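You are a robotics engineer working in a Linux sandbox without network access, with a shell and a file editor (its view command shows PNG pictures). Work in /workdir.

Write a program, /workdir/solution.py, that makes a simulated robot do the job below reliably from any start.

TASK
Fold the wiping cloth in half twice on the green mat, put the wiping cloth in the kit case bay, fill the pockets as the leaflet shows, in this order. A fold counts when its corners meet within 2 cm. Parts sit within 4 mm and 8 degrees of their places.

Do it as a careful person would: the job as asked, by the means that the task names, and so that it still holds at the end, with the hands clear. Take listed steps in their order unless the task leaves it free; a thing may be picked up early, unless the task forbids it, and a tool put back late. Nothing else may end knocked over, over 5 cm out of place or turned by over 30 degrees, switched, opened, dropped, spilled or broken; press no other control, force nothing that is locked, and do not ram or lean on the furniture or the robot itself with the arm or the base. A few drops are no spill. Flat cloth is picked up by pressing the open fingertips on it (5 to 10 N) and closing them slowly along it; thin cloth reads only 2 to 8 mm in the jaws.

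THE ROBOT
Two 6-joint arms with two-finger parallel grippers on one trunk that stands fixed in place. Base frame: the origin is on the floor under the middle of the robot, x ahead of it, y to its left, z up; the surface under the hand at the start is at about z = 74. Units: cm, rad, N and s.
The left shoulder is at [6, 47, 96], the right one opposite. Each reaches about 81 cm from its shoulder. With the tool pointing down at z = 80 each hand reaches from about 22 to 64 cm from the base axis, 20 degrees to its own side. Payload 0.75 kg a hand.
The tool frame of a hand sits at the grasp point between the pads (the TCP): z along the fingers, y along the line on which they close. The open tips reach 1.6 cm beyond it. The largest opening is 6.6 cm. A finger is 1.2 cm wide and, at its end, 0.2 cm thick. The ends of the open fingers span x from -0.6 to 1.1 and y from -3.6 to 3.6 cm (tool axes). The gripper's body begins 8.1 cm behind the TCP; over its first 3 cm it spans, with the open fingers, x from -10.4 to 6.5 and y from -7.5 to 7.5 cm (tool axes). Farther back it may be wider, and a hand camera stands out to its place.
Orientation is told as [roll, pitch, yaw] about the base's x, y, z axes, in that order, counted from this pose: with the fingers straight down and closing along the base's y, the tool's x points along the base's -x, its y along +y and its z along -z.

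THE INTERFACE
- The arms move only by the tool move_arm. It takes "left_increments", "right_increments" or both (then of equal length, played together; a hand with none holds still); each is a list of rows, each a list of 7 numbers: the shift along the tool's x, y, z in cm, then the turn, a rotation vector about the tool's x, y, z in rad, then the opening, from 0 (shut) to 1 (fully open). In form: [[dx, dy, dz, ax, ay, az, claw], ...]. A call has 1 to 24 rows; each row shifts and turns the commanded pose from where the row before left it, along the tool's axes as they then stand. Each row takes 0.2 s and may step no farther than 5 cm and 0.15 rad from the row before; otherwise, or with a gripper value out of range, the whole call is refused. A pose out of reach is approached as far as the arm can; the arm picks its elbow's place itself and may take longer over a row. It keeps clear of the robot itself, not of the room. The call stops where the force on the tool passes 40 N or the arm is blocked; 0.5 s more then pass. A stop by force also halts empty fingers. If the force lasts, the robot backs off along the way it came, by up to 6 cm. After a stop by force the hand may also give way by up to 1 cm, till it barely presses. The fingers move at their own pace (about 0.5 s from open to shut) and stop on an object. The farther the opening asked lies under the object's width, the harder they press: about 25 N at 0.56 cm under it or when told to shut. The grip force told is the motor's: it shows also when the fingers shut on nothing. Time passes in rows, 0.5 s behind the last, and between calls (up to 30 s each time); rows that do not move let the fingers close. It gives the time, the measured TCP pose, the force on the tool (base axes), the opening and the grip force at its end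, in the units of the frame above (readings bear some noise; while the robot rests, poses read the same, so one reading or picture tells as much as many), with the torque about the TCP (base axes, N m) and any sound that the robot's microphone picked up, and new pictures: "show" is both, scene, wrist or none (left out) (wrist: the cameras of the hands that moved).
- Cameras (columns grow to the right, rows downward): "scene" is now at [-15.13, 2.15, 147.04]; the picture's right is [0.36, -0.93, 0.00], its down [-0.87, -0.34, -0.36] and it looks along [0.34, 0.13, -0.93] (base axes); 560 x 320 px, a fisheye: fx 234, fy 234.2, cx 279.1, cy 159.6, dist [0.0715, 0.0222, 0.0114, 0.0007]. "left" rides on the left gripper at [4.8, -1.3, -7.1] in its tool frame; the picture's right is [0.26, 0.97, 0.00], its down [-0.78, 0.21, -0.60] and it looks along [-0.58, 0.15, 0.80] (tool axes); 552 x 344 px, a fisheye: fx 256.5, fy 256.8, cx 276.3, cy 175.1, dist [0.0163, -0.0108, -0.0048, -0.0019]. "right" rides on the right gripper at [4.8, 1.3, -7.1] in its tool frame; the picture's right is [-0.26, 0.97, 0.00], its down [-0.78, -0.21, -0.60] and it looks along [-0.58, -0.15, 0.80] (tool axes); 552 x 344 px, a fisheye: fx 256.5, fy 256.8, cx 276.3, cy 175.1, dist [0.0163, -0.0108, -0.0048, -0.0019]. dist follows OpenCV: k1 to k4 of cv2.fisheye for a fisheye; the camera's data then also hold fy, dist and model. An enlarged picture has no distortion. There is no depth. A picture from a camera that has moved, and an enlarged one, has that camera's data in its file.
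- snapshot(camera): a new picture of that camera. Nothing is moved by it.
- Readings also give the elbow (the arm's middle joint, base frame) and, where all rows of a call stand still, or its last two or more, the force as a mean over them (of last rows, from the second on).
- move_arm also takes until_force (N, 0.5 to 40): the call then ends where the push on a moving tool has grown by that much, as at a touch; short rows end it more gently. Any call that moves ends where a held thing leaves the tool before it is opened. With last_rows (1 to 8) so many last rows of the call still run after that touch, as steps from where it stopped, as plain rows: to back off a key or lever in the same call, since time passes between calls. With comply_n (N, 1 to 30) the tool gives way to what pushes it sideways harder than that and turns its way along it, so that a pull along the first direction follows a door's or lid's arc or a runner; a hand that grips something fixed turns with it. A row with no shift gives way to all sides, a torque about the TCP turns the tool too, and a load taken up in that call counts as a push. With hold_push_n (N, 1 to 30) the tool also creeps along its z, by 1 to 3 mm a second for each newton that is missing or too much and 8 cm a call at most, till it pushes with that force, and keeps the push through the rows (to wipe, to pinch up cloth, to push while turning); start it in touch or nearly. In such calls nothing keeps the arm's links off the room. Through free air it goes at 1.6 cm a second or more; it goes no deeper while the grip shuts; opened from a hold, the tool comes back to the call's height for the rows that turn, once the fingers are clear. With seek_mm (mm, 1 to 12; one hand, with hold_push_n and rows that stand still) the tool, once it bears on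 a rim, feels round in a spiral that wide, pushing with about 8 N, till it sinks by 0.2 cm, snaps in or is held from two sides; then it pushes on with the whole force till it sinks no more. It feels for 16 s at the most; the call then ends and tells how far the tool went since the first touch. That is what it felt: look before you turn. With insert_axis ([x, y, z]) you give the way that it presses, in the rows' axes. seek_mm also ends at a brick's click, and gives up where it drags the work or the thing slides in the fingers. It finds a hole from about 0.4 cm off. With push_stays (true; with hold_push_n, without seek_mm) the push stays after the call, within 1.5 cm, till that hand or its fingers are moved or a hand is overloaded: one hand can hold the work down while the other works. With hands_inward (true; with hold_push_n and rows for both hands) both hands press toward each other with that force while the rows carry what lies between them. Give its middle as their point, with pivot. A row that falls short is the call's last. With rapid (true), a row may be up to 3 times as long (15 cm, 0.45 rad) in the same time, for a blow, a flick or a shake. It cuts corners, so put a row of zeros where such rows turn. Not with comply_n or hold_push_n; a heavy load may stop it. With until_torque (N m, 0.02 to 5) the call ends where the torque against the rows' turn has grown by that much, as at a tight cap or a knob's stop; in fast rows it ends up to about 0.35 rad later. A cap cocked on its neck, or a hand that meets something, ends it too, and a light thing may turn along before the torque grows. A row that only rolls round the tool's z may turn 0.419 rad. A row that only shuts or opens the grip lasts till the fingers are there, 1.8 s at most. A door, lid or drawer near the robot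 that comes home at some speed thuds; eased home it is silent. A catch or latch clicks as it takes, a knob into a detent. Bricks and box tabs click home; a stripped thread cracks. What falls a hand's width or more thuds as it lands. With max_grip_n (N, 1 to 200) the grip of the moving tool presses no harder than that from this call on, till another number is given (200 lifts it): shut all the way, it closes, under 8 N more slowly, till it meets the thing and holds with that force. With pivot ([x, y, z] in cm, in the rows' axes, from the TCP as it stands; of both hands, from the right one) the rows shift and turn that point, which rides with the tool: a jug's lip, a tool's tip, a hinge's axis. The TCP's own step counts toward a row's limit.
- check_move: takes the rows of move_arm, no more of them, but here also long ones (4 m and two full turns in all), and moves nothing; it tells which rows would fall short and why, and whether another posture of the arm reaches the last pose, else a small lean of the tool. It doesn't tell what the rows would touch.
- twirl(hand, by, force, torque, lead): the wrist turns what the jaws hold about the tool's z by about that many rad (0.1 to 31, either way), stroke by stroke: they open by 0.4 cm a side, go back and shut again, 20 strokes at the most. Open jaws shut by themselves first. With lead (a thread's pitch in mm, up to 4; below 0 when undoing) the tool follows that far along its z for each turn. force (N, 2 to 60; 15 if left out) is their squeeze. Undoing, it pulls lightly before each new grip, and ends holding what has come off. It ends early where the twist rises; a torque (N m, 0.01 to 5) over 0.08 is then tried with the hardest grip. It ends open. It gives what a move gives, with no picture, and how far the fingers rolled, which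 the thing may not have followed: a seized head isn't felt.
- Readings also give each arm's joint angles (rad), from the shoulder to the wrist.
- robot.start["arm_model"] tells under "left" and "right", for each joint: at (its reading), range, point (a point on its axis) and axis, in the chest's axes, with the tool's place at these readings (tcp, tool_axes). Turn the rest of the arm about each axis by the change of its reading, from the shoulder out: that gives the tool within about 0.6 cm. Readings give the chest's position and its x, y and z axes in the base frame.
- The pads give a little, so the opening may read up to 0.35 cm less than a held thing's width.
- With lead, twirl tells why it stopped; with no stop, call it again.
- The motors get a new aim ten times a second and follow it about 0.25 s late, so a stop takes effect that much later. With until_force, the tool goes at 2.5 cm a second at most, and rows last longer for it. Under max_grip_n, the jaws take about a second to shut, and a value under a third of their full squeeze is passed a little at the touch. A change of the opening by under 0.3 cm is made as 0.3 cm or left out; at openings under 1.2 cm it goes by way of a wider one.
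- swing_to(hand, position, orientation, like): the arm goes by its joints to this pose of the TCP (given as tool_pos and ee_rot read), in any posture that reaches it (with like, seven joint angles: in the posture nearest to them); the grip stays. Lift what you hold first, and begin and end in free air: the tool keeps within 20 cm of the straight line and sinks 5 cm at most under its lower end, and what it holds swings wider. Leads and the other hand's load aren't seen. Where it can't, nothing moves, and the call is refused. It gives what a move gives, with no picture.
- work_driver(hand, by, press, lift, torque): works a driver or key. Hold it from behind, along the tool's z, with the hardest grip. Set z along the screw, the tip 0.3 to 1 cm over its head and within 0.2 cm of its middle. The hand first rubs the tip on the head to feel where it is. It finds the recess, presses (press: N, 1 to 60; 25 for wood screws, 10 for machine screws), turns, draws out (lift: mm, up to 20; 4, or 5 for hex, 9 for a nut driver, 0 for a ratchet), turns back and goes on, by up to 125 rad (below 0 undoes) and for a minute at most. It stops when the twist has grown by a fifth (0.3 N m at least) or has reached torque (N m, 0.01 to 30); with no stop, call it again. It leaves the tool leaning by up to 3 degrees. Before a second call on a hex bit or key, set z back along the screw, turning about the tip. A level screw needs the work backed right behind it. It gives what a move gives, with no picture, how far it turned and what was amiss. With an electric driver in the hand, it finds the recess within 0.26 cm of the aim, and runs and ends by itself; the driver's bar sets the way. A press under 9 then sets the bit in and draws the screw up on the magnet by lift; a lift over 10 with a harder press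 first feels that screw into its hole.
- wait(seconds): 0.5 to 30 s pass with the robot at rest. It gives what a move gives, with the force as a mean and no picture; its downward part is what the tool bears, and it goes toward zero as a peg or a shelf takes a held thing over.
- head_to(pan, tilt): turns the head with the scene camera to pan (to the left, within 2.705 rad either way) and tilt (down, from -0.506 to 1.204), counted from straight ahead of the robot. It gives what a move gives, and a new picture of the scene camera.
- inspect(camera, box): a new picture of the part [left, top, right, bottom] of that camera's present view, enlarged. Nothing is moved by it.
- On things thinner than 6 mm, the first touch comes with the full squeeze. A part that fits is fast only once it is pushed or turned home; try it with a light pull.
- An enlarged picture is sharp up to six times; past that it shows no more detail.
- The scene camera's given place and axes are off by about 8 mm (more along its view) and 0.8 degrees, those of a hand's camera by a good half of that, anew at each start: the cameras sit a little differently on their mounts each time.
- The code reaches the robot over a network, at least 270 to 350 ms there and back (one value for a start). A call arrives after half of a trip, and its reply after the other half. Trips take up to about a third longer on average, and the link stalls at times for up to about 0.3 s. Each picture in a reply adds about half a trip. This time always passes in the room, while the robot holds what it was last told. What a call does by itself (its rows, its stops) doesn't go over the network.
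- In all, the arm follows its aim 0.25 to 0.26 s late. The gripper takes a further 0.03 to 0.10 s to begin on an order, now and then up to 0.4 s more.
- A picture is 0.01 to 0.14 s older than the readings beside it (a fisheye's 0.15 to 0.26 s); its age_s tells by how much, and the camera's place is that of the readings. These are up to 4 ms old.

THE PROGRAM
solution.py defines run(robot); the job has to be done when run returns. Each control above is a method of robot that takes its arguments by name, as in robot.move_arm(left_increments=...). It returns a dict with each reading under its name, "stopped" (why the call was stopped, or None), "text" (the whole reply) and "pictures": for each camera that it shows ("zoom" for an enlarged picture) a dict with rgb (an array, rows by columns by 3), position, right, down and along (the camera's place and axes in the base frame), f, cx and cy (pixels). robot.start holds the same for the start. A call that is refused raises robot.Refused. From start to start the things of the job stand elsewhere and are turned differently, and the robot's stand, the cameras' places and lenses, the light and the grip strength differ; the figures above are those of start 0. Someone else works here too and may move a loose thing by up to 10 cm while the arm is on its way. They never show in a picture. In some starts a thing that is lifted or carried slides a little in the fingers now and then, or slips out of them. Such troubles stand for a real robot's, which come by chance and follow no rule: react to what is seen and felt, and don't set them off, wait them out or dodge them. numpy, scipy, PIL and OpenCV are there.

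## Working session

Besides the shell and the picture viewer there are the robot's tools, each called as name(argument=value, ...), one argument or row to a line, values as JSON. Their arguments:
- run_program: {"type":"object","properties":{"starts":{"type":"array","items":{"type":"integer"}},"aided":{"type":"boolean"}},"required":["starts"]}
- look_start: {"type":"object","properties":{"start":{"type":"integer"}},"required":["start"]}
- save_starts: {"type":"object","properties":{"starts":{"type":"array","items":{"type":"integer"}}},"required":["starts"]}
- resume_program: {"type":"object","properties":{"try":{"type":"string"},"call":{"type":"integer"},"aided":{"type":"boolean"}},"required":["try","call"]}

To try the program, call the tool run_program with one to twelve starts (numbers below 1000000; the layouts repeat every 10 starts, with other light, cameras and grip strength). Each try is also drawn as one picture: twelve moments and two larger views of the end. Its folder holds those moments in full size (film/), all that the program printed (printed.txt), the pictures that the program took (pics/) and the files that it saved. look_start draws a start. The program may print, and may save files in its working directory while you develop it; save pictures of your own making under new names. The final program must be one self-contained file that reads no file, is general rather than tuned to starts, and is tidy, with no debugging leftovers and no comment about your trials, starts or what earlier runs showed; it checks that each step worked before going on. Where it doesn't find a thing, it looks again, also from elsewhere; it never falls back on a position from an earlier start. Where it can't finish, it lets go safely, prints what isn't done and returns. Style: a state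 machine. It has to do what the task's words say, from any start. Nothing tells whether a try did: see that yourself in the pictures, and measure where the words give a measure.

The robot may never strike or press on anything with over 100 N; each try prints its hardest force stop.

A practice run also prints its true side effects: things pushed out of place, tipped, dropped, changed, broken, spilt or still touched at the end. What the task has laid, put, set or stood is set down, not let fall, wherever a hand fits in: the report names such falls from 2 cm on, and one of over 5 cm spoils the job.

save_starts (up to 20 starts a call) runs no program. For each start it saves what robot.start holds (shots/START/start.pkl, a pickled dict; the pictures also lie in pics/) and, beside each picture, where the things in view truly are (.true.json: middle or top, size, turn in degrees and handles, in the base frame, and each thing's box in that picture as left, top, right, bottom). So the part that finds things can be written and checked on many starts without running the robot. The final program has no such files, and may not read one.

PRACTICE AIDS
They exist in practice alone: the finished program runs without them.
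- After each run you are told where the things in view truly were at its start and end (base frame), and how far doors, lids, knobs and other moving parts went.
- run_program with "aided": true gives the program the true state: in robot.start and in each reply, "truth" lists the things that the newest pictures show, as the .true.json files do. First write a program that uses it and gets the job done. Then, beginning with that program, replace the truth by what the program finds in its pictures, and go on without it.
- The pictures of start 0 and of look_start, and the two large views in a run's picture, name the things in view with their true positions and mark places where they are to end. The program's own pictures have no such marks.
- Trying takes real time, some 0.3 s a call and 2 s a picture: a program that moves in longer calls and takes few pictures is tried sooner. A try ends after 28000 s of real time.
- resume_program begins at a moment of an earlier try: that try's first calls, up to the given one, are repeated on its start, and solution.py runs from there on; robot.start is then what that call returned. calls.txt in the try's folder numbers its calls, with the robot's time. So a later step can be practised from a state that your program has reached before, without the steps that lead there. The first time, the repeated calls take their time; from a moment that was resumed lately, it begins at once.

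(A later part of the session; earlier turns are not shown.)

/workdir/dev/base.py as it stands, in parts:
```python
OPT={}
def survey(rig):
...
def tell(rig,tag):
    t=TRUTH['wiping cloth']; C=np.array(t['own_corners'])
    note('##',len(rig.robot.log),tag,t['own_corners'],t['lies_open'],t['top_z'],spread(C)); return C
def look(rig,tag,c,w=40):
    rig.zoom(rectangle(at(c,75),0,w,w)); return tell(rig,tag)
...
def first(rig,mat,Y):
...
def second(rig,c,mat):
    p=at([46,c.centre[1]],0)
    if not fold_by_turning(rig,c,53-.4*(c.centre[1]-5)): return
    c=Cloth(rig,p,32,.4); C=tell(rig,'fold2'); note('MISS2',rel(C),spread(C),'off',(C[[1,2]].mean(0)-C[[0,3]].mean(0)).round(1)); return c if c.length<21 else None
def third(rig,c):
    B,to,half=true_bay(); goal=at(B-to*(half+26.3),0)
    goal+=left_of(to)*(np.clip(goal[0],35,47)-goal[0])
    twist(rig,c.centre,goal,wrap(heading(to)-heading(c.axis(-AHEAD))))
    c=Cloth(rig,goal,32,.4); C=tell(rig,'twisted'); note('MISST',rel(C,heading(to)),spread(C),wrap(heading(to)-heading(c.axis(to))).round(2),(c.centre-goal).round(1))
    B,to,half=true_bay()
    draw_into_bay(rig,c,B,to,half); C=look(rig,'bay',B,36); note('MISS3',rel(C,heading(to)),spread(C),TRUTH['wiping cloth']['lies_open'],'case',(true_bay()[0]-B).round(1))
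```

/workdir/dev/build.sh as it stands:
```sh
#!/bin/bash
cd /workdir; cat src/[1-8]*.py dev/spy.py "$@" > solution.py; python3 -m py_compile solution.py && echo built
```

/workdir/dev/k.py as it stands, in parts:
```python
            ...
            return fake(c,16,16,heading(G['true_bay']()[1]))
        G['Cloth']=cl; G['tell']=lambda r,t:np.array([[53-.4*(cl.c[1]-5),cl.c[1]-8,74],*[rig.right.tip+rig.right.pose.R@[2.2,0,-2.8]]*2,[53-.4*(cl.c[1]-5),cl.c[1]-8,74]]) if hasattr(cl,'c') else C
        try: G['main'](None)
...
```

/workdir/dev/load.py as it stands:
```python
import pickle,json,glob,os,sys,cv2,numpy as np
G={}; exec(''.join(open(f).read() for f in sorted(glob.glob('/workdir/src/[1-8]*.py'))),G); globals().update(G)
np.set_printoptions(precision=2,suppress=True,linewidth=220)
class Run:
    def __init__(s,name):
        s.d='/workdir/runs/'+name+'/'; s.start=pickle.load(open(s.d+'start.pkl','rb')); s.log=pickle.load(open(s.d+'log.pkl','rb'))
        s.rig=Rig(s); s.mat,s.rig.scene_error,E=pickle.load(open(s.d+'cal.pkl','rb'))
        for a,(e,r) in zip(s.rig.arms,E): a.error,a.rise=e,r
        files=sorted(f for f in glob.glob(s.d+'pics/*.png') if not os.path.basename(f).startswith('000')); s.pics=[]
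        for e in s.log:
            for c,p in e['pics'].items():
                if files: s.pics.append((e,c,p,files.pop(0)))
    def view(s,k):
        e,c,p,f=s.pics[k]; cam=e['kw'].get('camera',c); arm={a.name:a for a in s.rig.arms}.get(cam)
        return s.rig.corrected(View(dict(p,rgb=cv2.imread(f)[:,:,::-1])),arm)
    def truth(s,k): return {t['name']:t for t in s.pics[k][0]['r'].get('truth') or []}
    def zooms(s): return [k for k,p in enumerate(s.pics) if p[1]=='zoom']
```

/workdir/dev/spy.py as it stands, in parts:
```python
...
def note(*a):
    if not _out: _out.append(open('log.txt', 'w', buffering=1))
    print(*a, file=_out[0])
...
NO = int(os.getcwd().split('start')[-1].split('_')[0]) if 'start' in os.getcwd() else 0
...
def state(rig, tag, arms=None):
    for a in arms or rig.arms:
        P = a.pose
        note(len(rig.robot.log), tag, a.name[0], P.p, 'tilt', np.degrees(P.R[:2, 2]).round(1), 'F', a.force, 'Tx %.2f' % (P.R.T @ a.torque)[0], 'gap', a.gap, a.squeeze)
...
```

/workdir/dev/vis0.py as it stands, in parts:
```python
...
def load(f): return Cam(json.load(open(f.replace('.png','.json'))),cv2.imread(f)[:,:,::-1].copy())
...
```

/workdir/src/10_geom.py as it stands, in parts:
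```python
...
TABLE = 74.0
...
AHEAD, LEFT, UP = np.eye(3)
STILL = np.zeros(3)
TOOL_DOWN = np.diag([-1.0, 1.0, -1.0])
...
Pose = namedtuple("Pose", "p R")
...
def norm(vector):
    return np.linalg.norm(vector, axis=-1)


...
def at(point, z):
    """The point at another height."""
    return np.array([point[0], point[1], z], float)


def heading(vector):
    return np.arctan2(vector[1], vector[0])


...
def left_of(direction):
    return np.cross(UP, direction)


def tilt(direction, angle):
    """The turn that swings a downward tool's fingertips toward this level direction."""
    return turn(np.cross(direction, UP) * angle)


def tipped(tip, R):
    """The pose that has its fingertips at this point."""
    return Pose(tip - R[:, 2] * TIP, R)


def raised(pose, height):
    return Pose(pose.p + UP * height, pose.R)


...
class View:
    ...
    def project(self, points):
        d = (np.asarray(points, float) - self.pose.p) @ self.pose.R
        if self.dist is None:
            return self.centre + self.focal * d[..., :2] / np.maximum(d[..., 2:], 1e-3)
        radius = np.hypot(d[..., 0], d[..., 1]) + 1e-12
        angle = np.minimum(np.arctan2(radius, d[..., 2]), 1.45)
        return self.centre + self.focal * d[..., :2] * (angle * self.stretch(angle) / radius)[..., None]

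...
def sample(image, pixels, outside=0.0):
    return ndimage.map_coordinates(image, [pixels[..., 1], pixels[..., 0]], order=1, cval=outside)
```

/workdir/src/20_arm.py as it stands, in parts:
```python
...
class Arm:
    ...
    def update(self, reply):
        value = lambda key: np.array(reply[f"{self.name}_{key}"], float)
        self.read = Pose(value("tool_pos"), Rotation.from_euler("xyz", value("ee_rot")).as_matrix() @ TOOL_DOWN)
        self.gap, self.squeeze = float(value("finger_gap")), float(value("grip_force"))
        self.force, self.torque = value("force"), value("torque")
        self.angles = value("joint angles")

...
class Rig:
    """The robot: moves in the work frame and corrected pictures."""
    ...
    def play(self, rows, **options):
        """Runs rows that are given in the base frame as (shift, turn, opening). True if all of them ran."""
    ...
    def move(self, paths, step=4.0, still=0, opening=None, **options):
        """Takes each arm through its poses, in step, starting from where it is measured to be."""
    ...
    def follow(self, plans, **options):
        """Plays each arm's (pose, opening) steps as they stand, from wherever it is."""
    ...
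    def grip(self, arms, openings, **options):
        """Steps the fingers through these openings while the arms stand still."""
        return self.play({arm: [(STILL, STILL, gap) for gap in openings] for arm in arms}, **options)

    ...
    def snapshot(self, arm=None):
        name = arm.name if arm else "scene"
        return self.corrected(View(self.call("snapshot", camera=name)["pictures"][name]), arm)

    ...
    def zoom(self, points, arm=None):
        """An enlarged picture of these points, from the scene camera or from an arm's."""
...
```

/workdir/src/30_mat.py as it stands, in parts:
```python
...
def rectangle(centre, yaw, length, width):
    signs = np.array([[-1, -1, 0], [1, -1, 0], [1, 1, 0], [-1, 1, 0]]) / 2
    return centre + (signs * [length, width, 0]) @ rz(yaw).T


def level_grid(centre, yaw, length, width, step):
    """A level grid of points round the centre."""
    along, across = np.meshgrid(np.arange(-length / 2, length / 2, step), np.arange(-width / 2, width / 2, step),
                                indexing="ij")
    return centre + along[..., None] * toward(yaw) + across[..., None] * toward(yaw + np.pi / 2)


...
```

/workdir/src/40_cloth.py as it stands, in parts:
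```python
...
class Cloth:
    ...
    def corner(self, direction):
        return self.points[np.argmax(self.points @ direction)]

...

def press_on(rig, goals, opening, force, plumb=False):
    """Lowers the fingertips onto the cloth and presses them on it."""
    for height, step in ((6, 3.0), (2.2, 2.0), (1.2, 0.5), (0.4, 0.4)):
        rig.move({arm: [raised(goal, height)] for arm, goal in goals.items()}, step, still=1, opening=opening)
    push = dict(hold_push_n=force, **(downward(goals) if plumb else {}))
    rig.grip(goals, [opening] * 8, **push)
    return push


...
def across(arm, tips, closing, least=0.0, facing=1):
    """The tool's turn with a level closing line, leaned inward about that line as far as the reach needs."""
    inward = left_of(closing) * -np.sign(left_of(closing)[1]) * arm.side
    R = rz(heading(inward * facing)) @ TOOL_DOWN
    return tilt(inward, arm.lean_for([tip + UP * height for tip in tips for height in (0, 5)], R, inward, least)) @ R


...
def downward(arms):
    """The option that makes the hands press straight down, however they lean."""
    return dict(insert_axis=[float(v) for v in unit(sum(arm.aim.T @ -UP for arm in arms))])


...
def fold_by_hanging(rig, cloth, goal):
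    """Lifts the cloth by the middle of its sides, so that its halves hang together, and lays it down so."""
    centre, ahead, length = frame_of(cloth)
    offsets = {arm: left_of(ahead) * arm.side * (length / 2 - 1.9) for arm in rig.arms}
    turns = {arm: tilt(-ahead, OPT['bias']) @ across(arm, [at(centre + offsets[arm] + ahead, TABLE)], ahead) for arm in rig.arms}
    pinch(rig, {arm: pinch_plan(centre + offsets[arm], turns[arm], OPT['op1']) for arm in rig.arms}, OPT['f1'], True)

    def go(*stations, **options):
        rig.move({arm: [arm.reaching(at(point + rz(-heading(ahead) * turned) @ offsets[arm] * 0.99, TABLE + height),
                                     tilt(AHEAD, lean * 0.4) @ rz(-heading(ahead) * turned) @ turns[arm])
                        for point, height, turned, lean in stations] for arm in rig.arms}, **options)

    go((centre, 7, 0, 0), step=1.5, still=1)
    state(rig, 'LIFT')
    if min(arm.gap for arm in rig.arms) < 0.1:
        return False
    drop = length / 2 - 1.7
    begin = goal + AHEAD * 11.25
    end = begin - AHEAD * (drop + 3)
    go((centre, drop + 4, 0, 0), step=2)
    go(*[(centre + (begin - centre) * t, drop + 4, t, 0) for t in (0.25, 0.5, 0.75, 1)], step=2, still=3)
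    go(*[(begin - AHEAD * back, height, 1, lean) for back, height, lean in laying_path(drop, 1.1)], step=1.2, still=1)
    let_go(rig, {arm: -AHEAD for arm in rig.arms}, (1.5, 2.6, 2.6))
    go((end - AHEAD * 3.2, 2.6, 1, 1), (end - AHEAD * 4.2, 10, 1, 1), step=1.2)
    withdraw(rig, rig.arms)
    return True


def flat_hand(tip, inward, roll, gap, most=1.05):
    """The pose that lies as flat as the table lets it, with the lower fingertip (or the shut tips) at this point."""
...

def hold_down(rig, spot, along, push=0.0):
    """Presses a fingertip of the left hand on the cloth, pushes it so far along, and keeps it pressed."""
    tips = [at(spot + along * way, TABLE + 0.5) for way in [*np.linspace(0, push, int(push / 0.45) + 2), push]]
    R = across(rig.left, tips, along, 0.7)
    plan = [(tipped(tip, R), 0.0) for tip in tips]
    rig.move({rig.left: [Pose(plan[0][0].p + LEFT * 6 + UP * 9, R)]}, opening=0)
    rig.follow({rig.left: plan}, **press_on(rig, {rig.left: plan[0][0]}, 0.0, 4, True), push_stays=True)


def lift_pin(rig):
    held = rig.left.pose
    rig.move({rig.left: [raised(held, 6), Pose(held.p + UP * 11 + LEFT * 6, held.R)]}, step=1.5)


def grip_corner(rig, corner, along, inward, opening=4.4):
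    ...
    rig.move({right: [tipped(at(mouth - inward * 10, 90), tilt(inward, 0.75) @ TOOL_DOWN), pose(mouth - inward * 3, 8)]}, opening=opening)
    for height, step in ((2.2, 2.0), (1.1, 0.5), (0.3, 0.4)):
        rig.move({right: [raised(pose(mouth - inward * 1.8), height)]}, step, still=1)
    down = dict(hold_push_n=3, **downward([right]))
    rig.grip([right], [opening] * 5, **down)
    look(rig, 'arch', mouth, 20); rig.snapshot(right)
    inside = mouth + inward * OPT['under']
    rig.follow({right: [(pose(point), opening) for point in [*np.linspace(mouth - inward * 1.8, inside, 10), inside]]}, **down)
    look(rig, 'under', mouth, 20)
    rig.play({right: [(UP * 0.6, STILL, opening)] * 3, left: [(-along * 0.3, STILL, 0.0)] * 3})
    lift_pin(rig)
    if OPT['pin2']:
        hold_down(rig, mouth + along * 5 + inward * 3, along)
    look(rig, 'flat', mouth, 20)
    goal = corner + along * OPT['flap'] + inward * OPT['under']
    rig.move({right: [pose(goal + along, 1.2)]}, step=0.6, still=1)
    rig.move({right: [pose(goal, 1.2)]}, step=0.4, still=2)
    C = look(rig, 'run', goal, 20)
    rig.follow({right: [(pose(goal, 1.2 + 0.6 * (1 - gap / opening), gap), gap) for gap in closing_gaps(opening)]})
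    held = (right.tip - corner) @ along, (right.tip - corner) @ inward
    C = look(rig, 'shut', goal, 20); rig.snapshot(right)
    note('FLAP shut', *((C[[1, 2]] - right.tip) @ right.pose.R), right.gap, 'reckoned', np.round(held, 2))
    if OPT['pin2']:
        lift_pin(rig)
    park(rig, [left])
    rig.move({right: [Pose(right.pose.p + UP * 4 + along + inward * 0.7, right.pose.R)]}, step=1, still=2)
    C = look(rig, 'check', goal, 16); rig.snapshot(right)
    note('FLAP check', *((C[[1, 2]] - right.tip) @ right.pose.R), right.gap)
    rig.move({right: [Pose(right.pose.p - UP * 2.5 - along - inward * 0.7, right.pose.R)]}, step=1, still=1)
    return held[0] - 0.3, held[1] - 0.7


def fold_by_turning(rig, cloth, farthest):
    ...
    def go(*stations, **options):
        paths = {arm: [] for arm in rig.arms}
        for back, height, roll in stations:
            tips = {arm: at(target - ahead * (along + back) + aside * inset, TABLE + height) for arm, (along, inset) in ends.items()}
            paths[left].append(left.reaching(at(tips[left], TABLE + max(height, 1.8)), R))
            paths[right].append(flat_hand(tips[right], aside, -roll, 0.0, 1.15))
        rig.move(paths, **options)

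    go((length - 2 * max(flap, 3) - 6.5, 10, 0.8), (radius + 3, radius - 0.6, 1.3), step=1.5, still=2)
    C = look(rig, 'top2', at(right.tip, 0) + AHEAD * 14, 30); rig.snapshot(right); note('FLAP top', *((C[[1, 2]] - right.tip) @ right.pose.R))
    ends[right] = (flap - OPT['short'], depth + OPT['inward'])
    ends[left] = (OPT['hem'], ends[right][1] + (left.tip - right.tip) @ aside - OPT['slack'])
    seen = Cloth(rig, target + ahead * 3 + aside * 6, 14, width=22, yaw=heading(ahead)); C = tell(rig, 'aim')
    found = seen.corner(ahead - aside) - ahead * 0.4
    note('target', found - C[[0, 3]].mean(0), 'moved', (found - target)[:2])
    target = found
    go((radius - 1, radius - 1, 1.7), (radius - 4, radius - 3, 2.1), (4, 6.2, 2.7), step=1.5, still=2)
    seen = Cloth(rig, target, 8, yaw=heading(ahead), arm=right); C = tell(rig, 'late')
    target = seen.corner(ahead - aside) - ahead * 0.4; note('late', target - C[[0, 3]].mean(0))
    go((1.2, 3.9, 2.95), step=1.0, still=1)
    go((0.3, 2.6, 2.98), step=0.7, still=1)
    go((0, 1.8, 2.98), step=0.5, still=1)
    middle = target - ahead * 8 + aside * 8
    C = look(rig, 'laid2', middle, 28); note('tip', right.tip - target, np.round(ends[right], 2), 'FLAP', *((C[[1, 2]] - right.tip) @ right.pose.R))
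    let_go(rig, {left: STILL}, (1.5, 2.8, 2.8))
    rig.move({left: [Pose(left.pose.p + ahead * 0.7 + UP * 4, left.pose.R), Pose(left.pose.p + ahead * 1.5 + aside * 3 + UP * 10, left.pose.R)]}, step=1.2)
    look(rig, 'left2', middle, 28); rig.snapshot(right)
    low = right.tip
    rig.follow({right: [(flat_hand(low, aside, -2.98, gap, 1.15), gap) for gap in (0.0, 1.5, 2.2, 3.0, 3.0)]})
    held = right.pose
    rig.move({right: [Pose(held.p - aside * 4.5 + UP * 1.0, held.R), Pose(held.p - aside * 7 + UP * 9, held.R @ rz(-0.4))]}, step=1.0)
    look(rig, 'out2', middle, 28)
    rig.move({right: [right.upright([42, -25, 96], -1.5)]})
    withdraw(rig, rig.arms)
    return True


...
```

View /workdir/view/a.png

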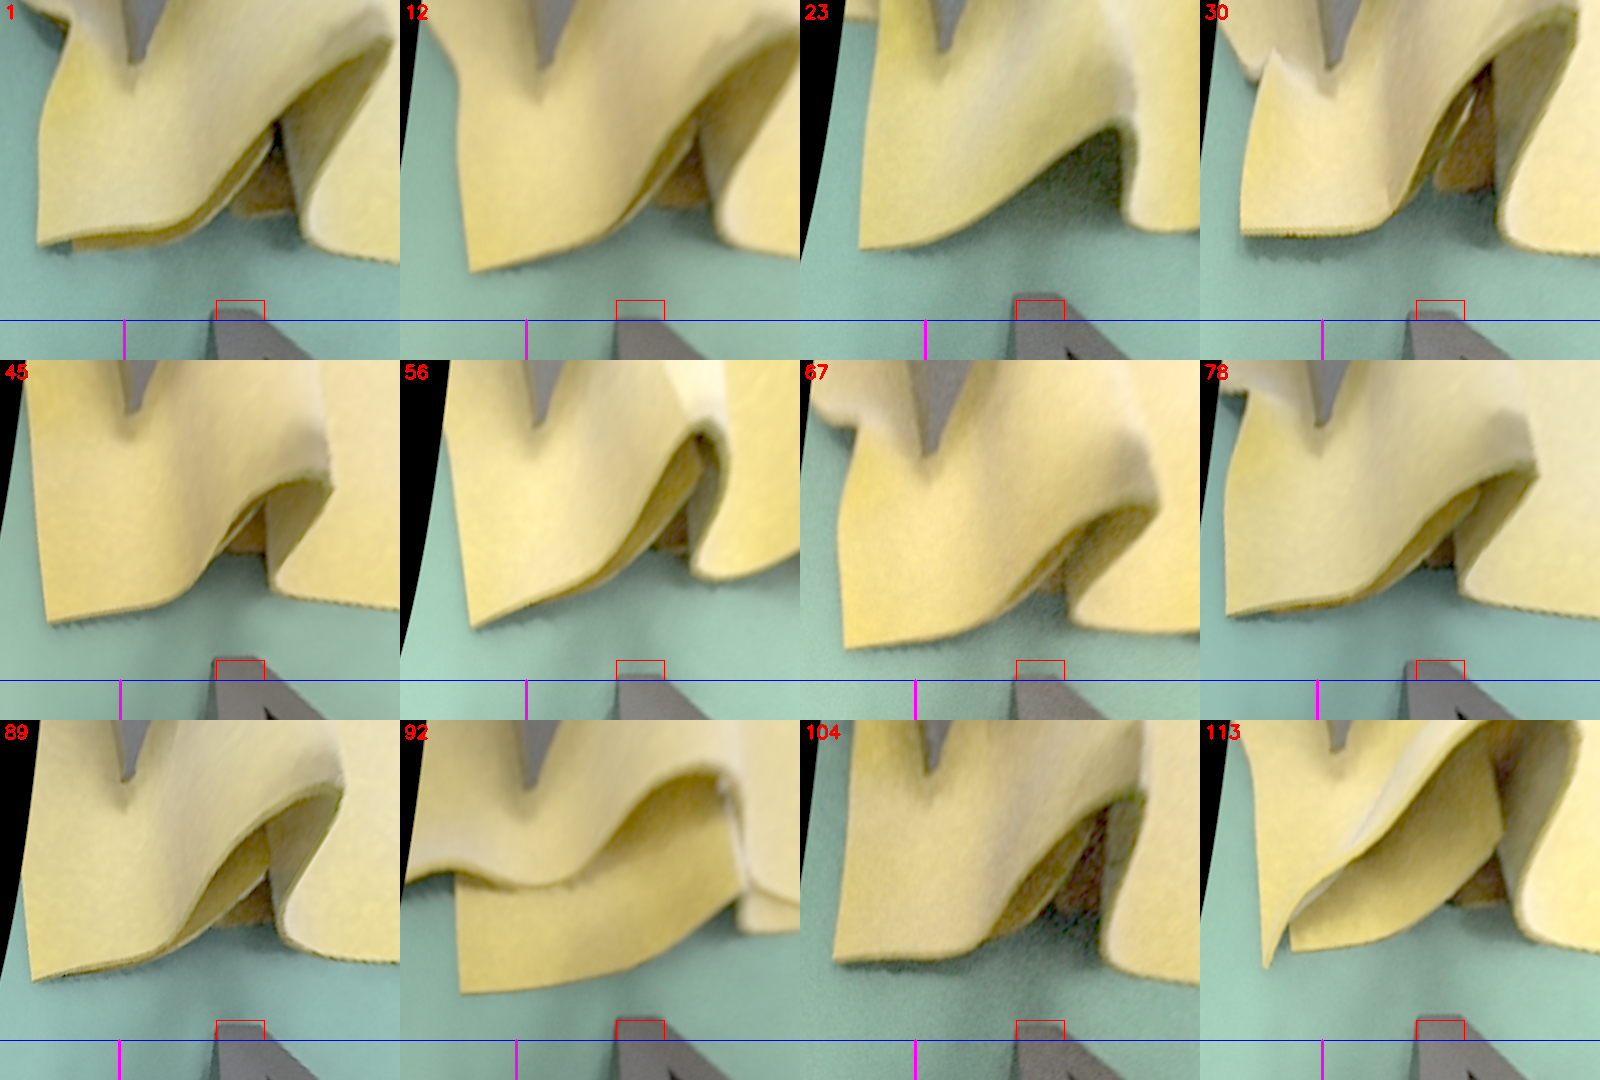

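```bash
cd /workdir && python3 - <<'E'
s=open('src/40_cloth.py').read()
a=s.index('def hold_down'); b=s.index("    look(rig, 'under', mouth, 20)\n    rig.play({right: [(UP * 0.6")
s=s[:a]+'''def hold_down(rig, spot, along):
    """Presses a fingertip of the left hand on the cloth and keeps it pressed."""
    pin = tipped(at(spot, TABLE + 0.5), across(rig.left, [at(spot + along * way, TABLE) for way in (0, 3)], along, 0.7))
    rig.move({rig.left: [Pose(pin.p + LEFT * 6 + UP * 9, pin.R)]}, opening=0)
    press_on(rig, {rig.left: pin}, 0.0, 4, True, push_stays=True)


def push_pin(rig, shift):
    count = int(norm(shift) / 0.4) + 1
    rig.play({rig.left: [(shift / count, STILL, 0.0)] * count + [(STILL, STILL, 0.0)]},
             hold_push_n=4, push_stays=True, **downward([rig.left]))


def lift_pin(rig):
    held = rig.left.pose
    rig.move({rig.left: [raised(held, 6), Pose(held.p + UP * 11 + LEFT * 6, held.R)]}, step=1.5)


def find_mouth(rig, edge, along):
    """Where the right hand's camera sees farthest in under the arched edge, over a finger's width, and how far."""
    step = 0.1
    centre = at(edge + left_of(along) * 2, TABLE)
    view = rig.zoom(rectangle(centre, heading(along), 7, 7), rig.right)
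    grid = level_grid(centre, heading(along), 6, 6, step)
    clear = sample(ndimage.gaussian_filter(view.rgb[..., 1] - view.rgb[..., 0], 2), view.project(grid)) > 0
    depths = np.cumprod(clear, 1).sum(1) * step - 1
    depths = ndimage.uniform_filter1d(ndimage.minimum_filter1d(depths, 11), 5)
    best = np.argmax(depths)
    return edge + along * (best * step - 3), depths[best]


def grip_corner(rig, corner, along, inward, opening=4.4):
    """Arches both layers of the open edge, slips a finger of the right hand under them and runs it to the corner."""
    left, right = rig.arms
    pose = lambda point, height=0.2, gap=opening: flat_hand(at(point, TABLE + height), inward, 0.0, gap)
    hold_down(rig, corner + along * 2 + inward * OPT['inset'], along)
    mouth = corner + along * 7.5
    rig.move({right: [tipped(at(mouth - inward * 10, 90), tilt(inward, 0.75) @ TOOL_DOWN), pose(mouth - inward * 3 + along * 4.8, 8)]}, opening=opening)
    rig.move({right: [pose(mouth - inward * 1.8 + along * 4.8, 2.2)]}, 2.0, still=1)
    for k, way in enumerate(OPT['push']):
        push_pin(rig, along * way)
        mouth, depth = find_mouth(rig, corner + along * ((left.tip - corner) @ along + 3.3), along)
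        C = tell(rig, 'mouth%d' % k); note('MOUTH', np.round([(left.tip - corner) @ along - 2, (mouth - left.tip) @ along, depth], 1))
    for height, step in ((1.3, 1.2), (0.8, 0.5), (0.3, 0.4)):
        rig.move({right: [raised(pose(mouth - inward * 1.8), height)]}, step, still=1)
    down = dict(hold_push_n=3, **downward([right]))
    rig.grip([right], [opening] * 5, **down)
    look(rig, 'arch', mouth, 20); rig.snapshot(right); note('aimed', (right.tip - mouth) @ along)
    inside = mouth + inward * OPT['under']
    rig.follow({right: [(pose(point), opening) for point in [*np.linspace(mouth - inward * 1.8, inside, 10), inside]]}, **down)
'''+s[b:]
s=s.replace('''def press_on(rig, goals, opening, force, plumb=False):''','''def press_on(rig, goals, opening, force, plumb=False, **options):''').replace("rig.grip(goals, [opening] * 8, **push)","rig.grip(goals, [opening] * 8, **push, **options)")
s=s.replace("""    if OPT['pin2']:
        hold_down(""","""    hold_down(""").replace("""    if OPT['pin2']:
        lift_pin(rig)
""","""    lift_pin(rig)
""")
s=s.replace("    look(rig, 'flat', mouth, 20)\n","").replace("    C = look(rig, 'run', goal, 20)\n","")
s=s.replace("return held[0] - 0.3, held[1] - 0.7","return held[0] - 1.35, held[1] - 1.1")
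s=s.replace("    ends[right] = (flap - OPT['short'], depth + OPT['inward'])\n","")
s=s.replace("""    state(rig, 'LIFT')
    if min(arm.gap for arm in rig.arms) < 0.1:
        return False
    drop""","""    state(rig, 'LIFT'); look(rig, 'lift1', centre, 40)
    if min(arm.gap for arm in rig.arms) < 0.1:
        return False
    drop""").replace("step=2, still=3)\n    go(*[(begin","step=2, still=3); look(rig, 'hang1', begin + AHEAD * 6, 40)\n    go(*[(begin")
s=s.replace("    look(rig, 'left2', middle, 28); rig.snapshot(right)\n","").replace("    look(rig, 'out2', middle, 28)\n","").replace("C = look(rig, 'top2', at(right.tip, 0) + AHEAD * 14, 30); rig.snapshot(right); note('FLAP top', *((C[[1, 2]] - right.tip) @ right.pose.R))","pass")
s=s.replace("    C = look(rig, 'laid2', middle, 28); note('tip'","    C = look(rig, 'laid2', middle, 28); rig.snapshot(right); note('tip'")
open('src/40_cloth.py','w').write(s)
E
cat > dev/f1.py <<'E'
def main(robot):
    rig=Rig(robot); mat=survey(rig); v=NO//10%100%12; Y=[12,5,5,6,6,5,6,10,5,5][NO%10]
    F=dict(push=[[1.3,.6],[1.3,.6,.6],[1.3,.6,.6,.6]][v%3],inset=[3.5,4.5][v//3%2],flap=[3.7,4.2][v//6],hem=[3.2,2.4][v%2])
    T=dict(pin=5,saw=0,ramp=1.05,down=3)
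    OPT.update(F,**T,under=3.3,spin=1,arm=12,leadin=2,spine=1.8,f1=7,op1=4.4,over=.1,bias=.01,slack=.2); note('VAR',F)
    c=first(rig,mat,Y); c=c and second(rig,c,mat)
    OPT['under']=2.8; c=c and third(rig,c)
E
sed -i "s/G\['Cloth'\]=cl;/G['Cloth']=cl; G['find_mouth']=lambda r,e,a:(e,2.);/" dev/k.py
dev/build.sh dev/base.py dev/f1.py && python3 dev/k.py 0 5 | grep -v ", 21,"; python3 - <<'E'
exec(open('/workdir/dev/load.py').read())
import re
for s in (1,12,104,67):
    r=Run('042_start%d'%s); txt=open(r.d+'log.txt').read(); n={m[1]:int(m[0]) for m in re.findall(r'## (\d+) (\w+)',txt)}['arch']
    k=[k for k,p in enumerate(r.pics) if p[0]['n']==n+1][0]; v=r.view(k); e=[e for e in r.log[:n] if 'right_tool_pos' in e['r']][-1]; L,R=r.rig.arms; R.update(e['r'])
    P=R.pose; low=R.tip-P.R[:,1]*np.sign(P.R[2,1])*R.gap/2; r.rig.zoom=lambda *a:v; m,d=find_mouth(r.rig,at(low,0)+LEFT*1.8,AHEAD); print(s,m-low,d)
E
```

```text
built
1 [  0.1    1.8  -74.56] 0.9
12 [  0.7    1.8  -74.34] 1.0000000000000002
104 [  0.7    1.8  -74.38] 1.2400000000000002
67 [ -0.1    1.8  -74.35] 0.10000000000000038
```

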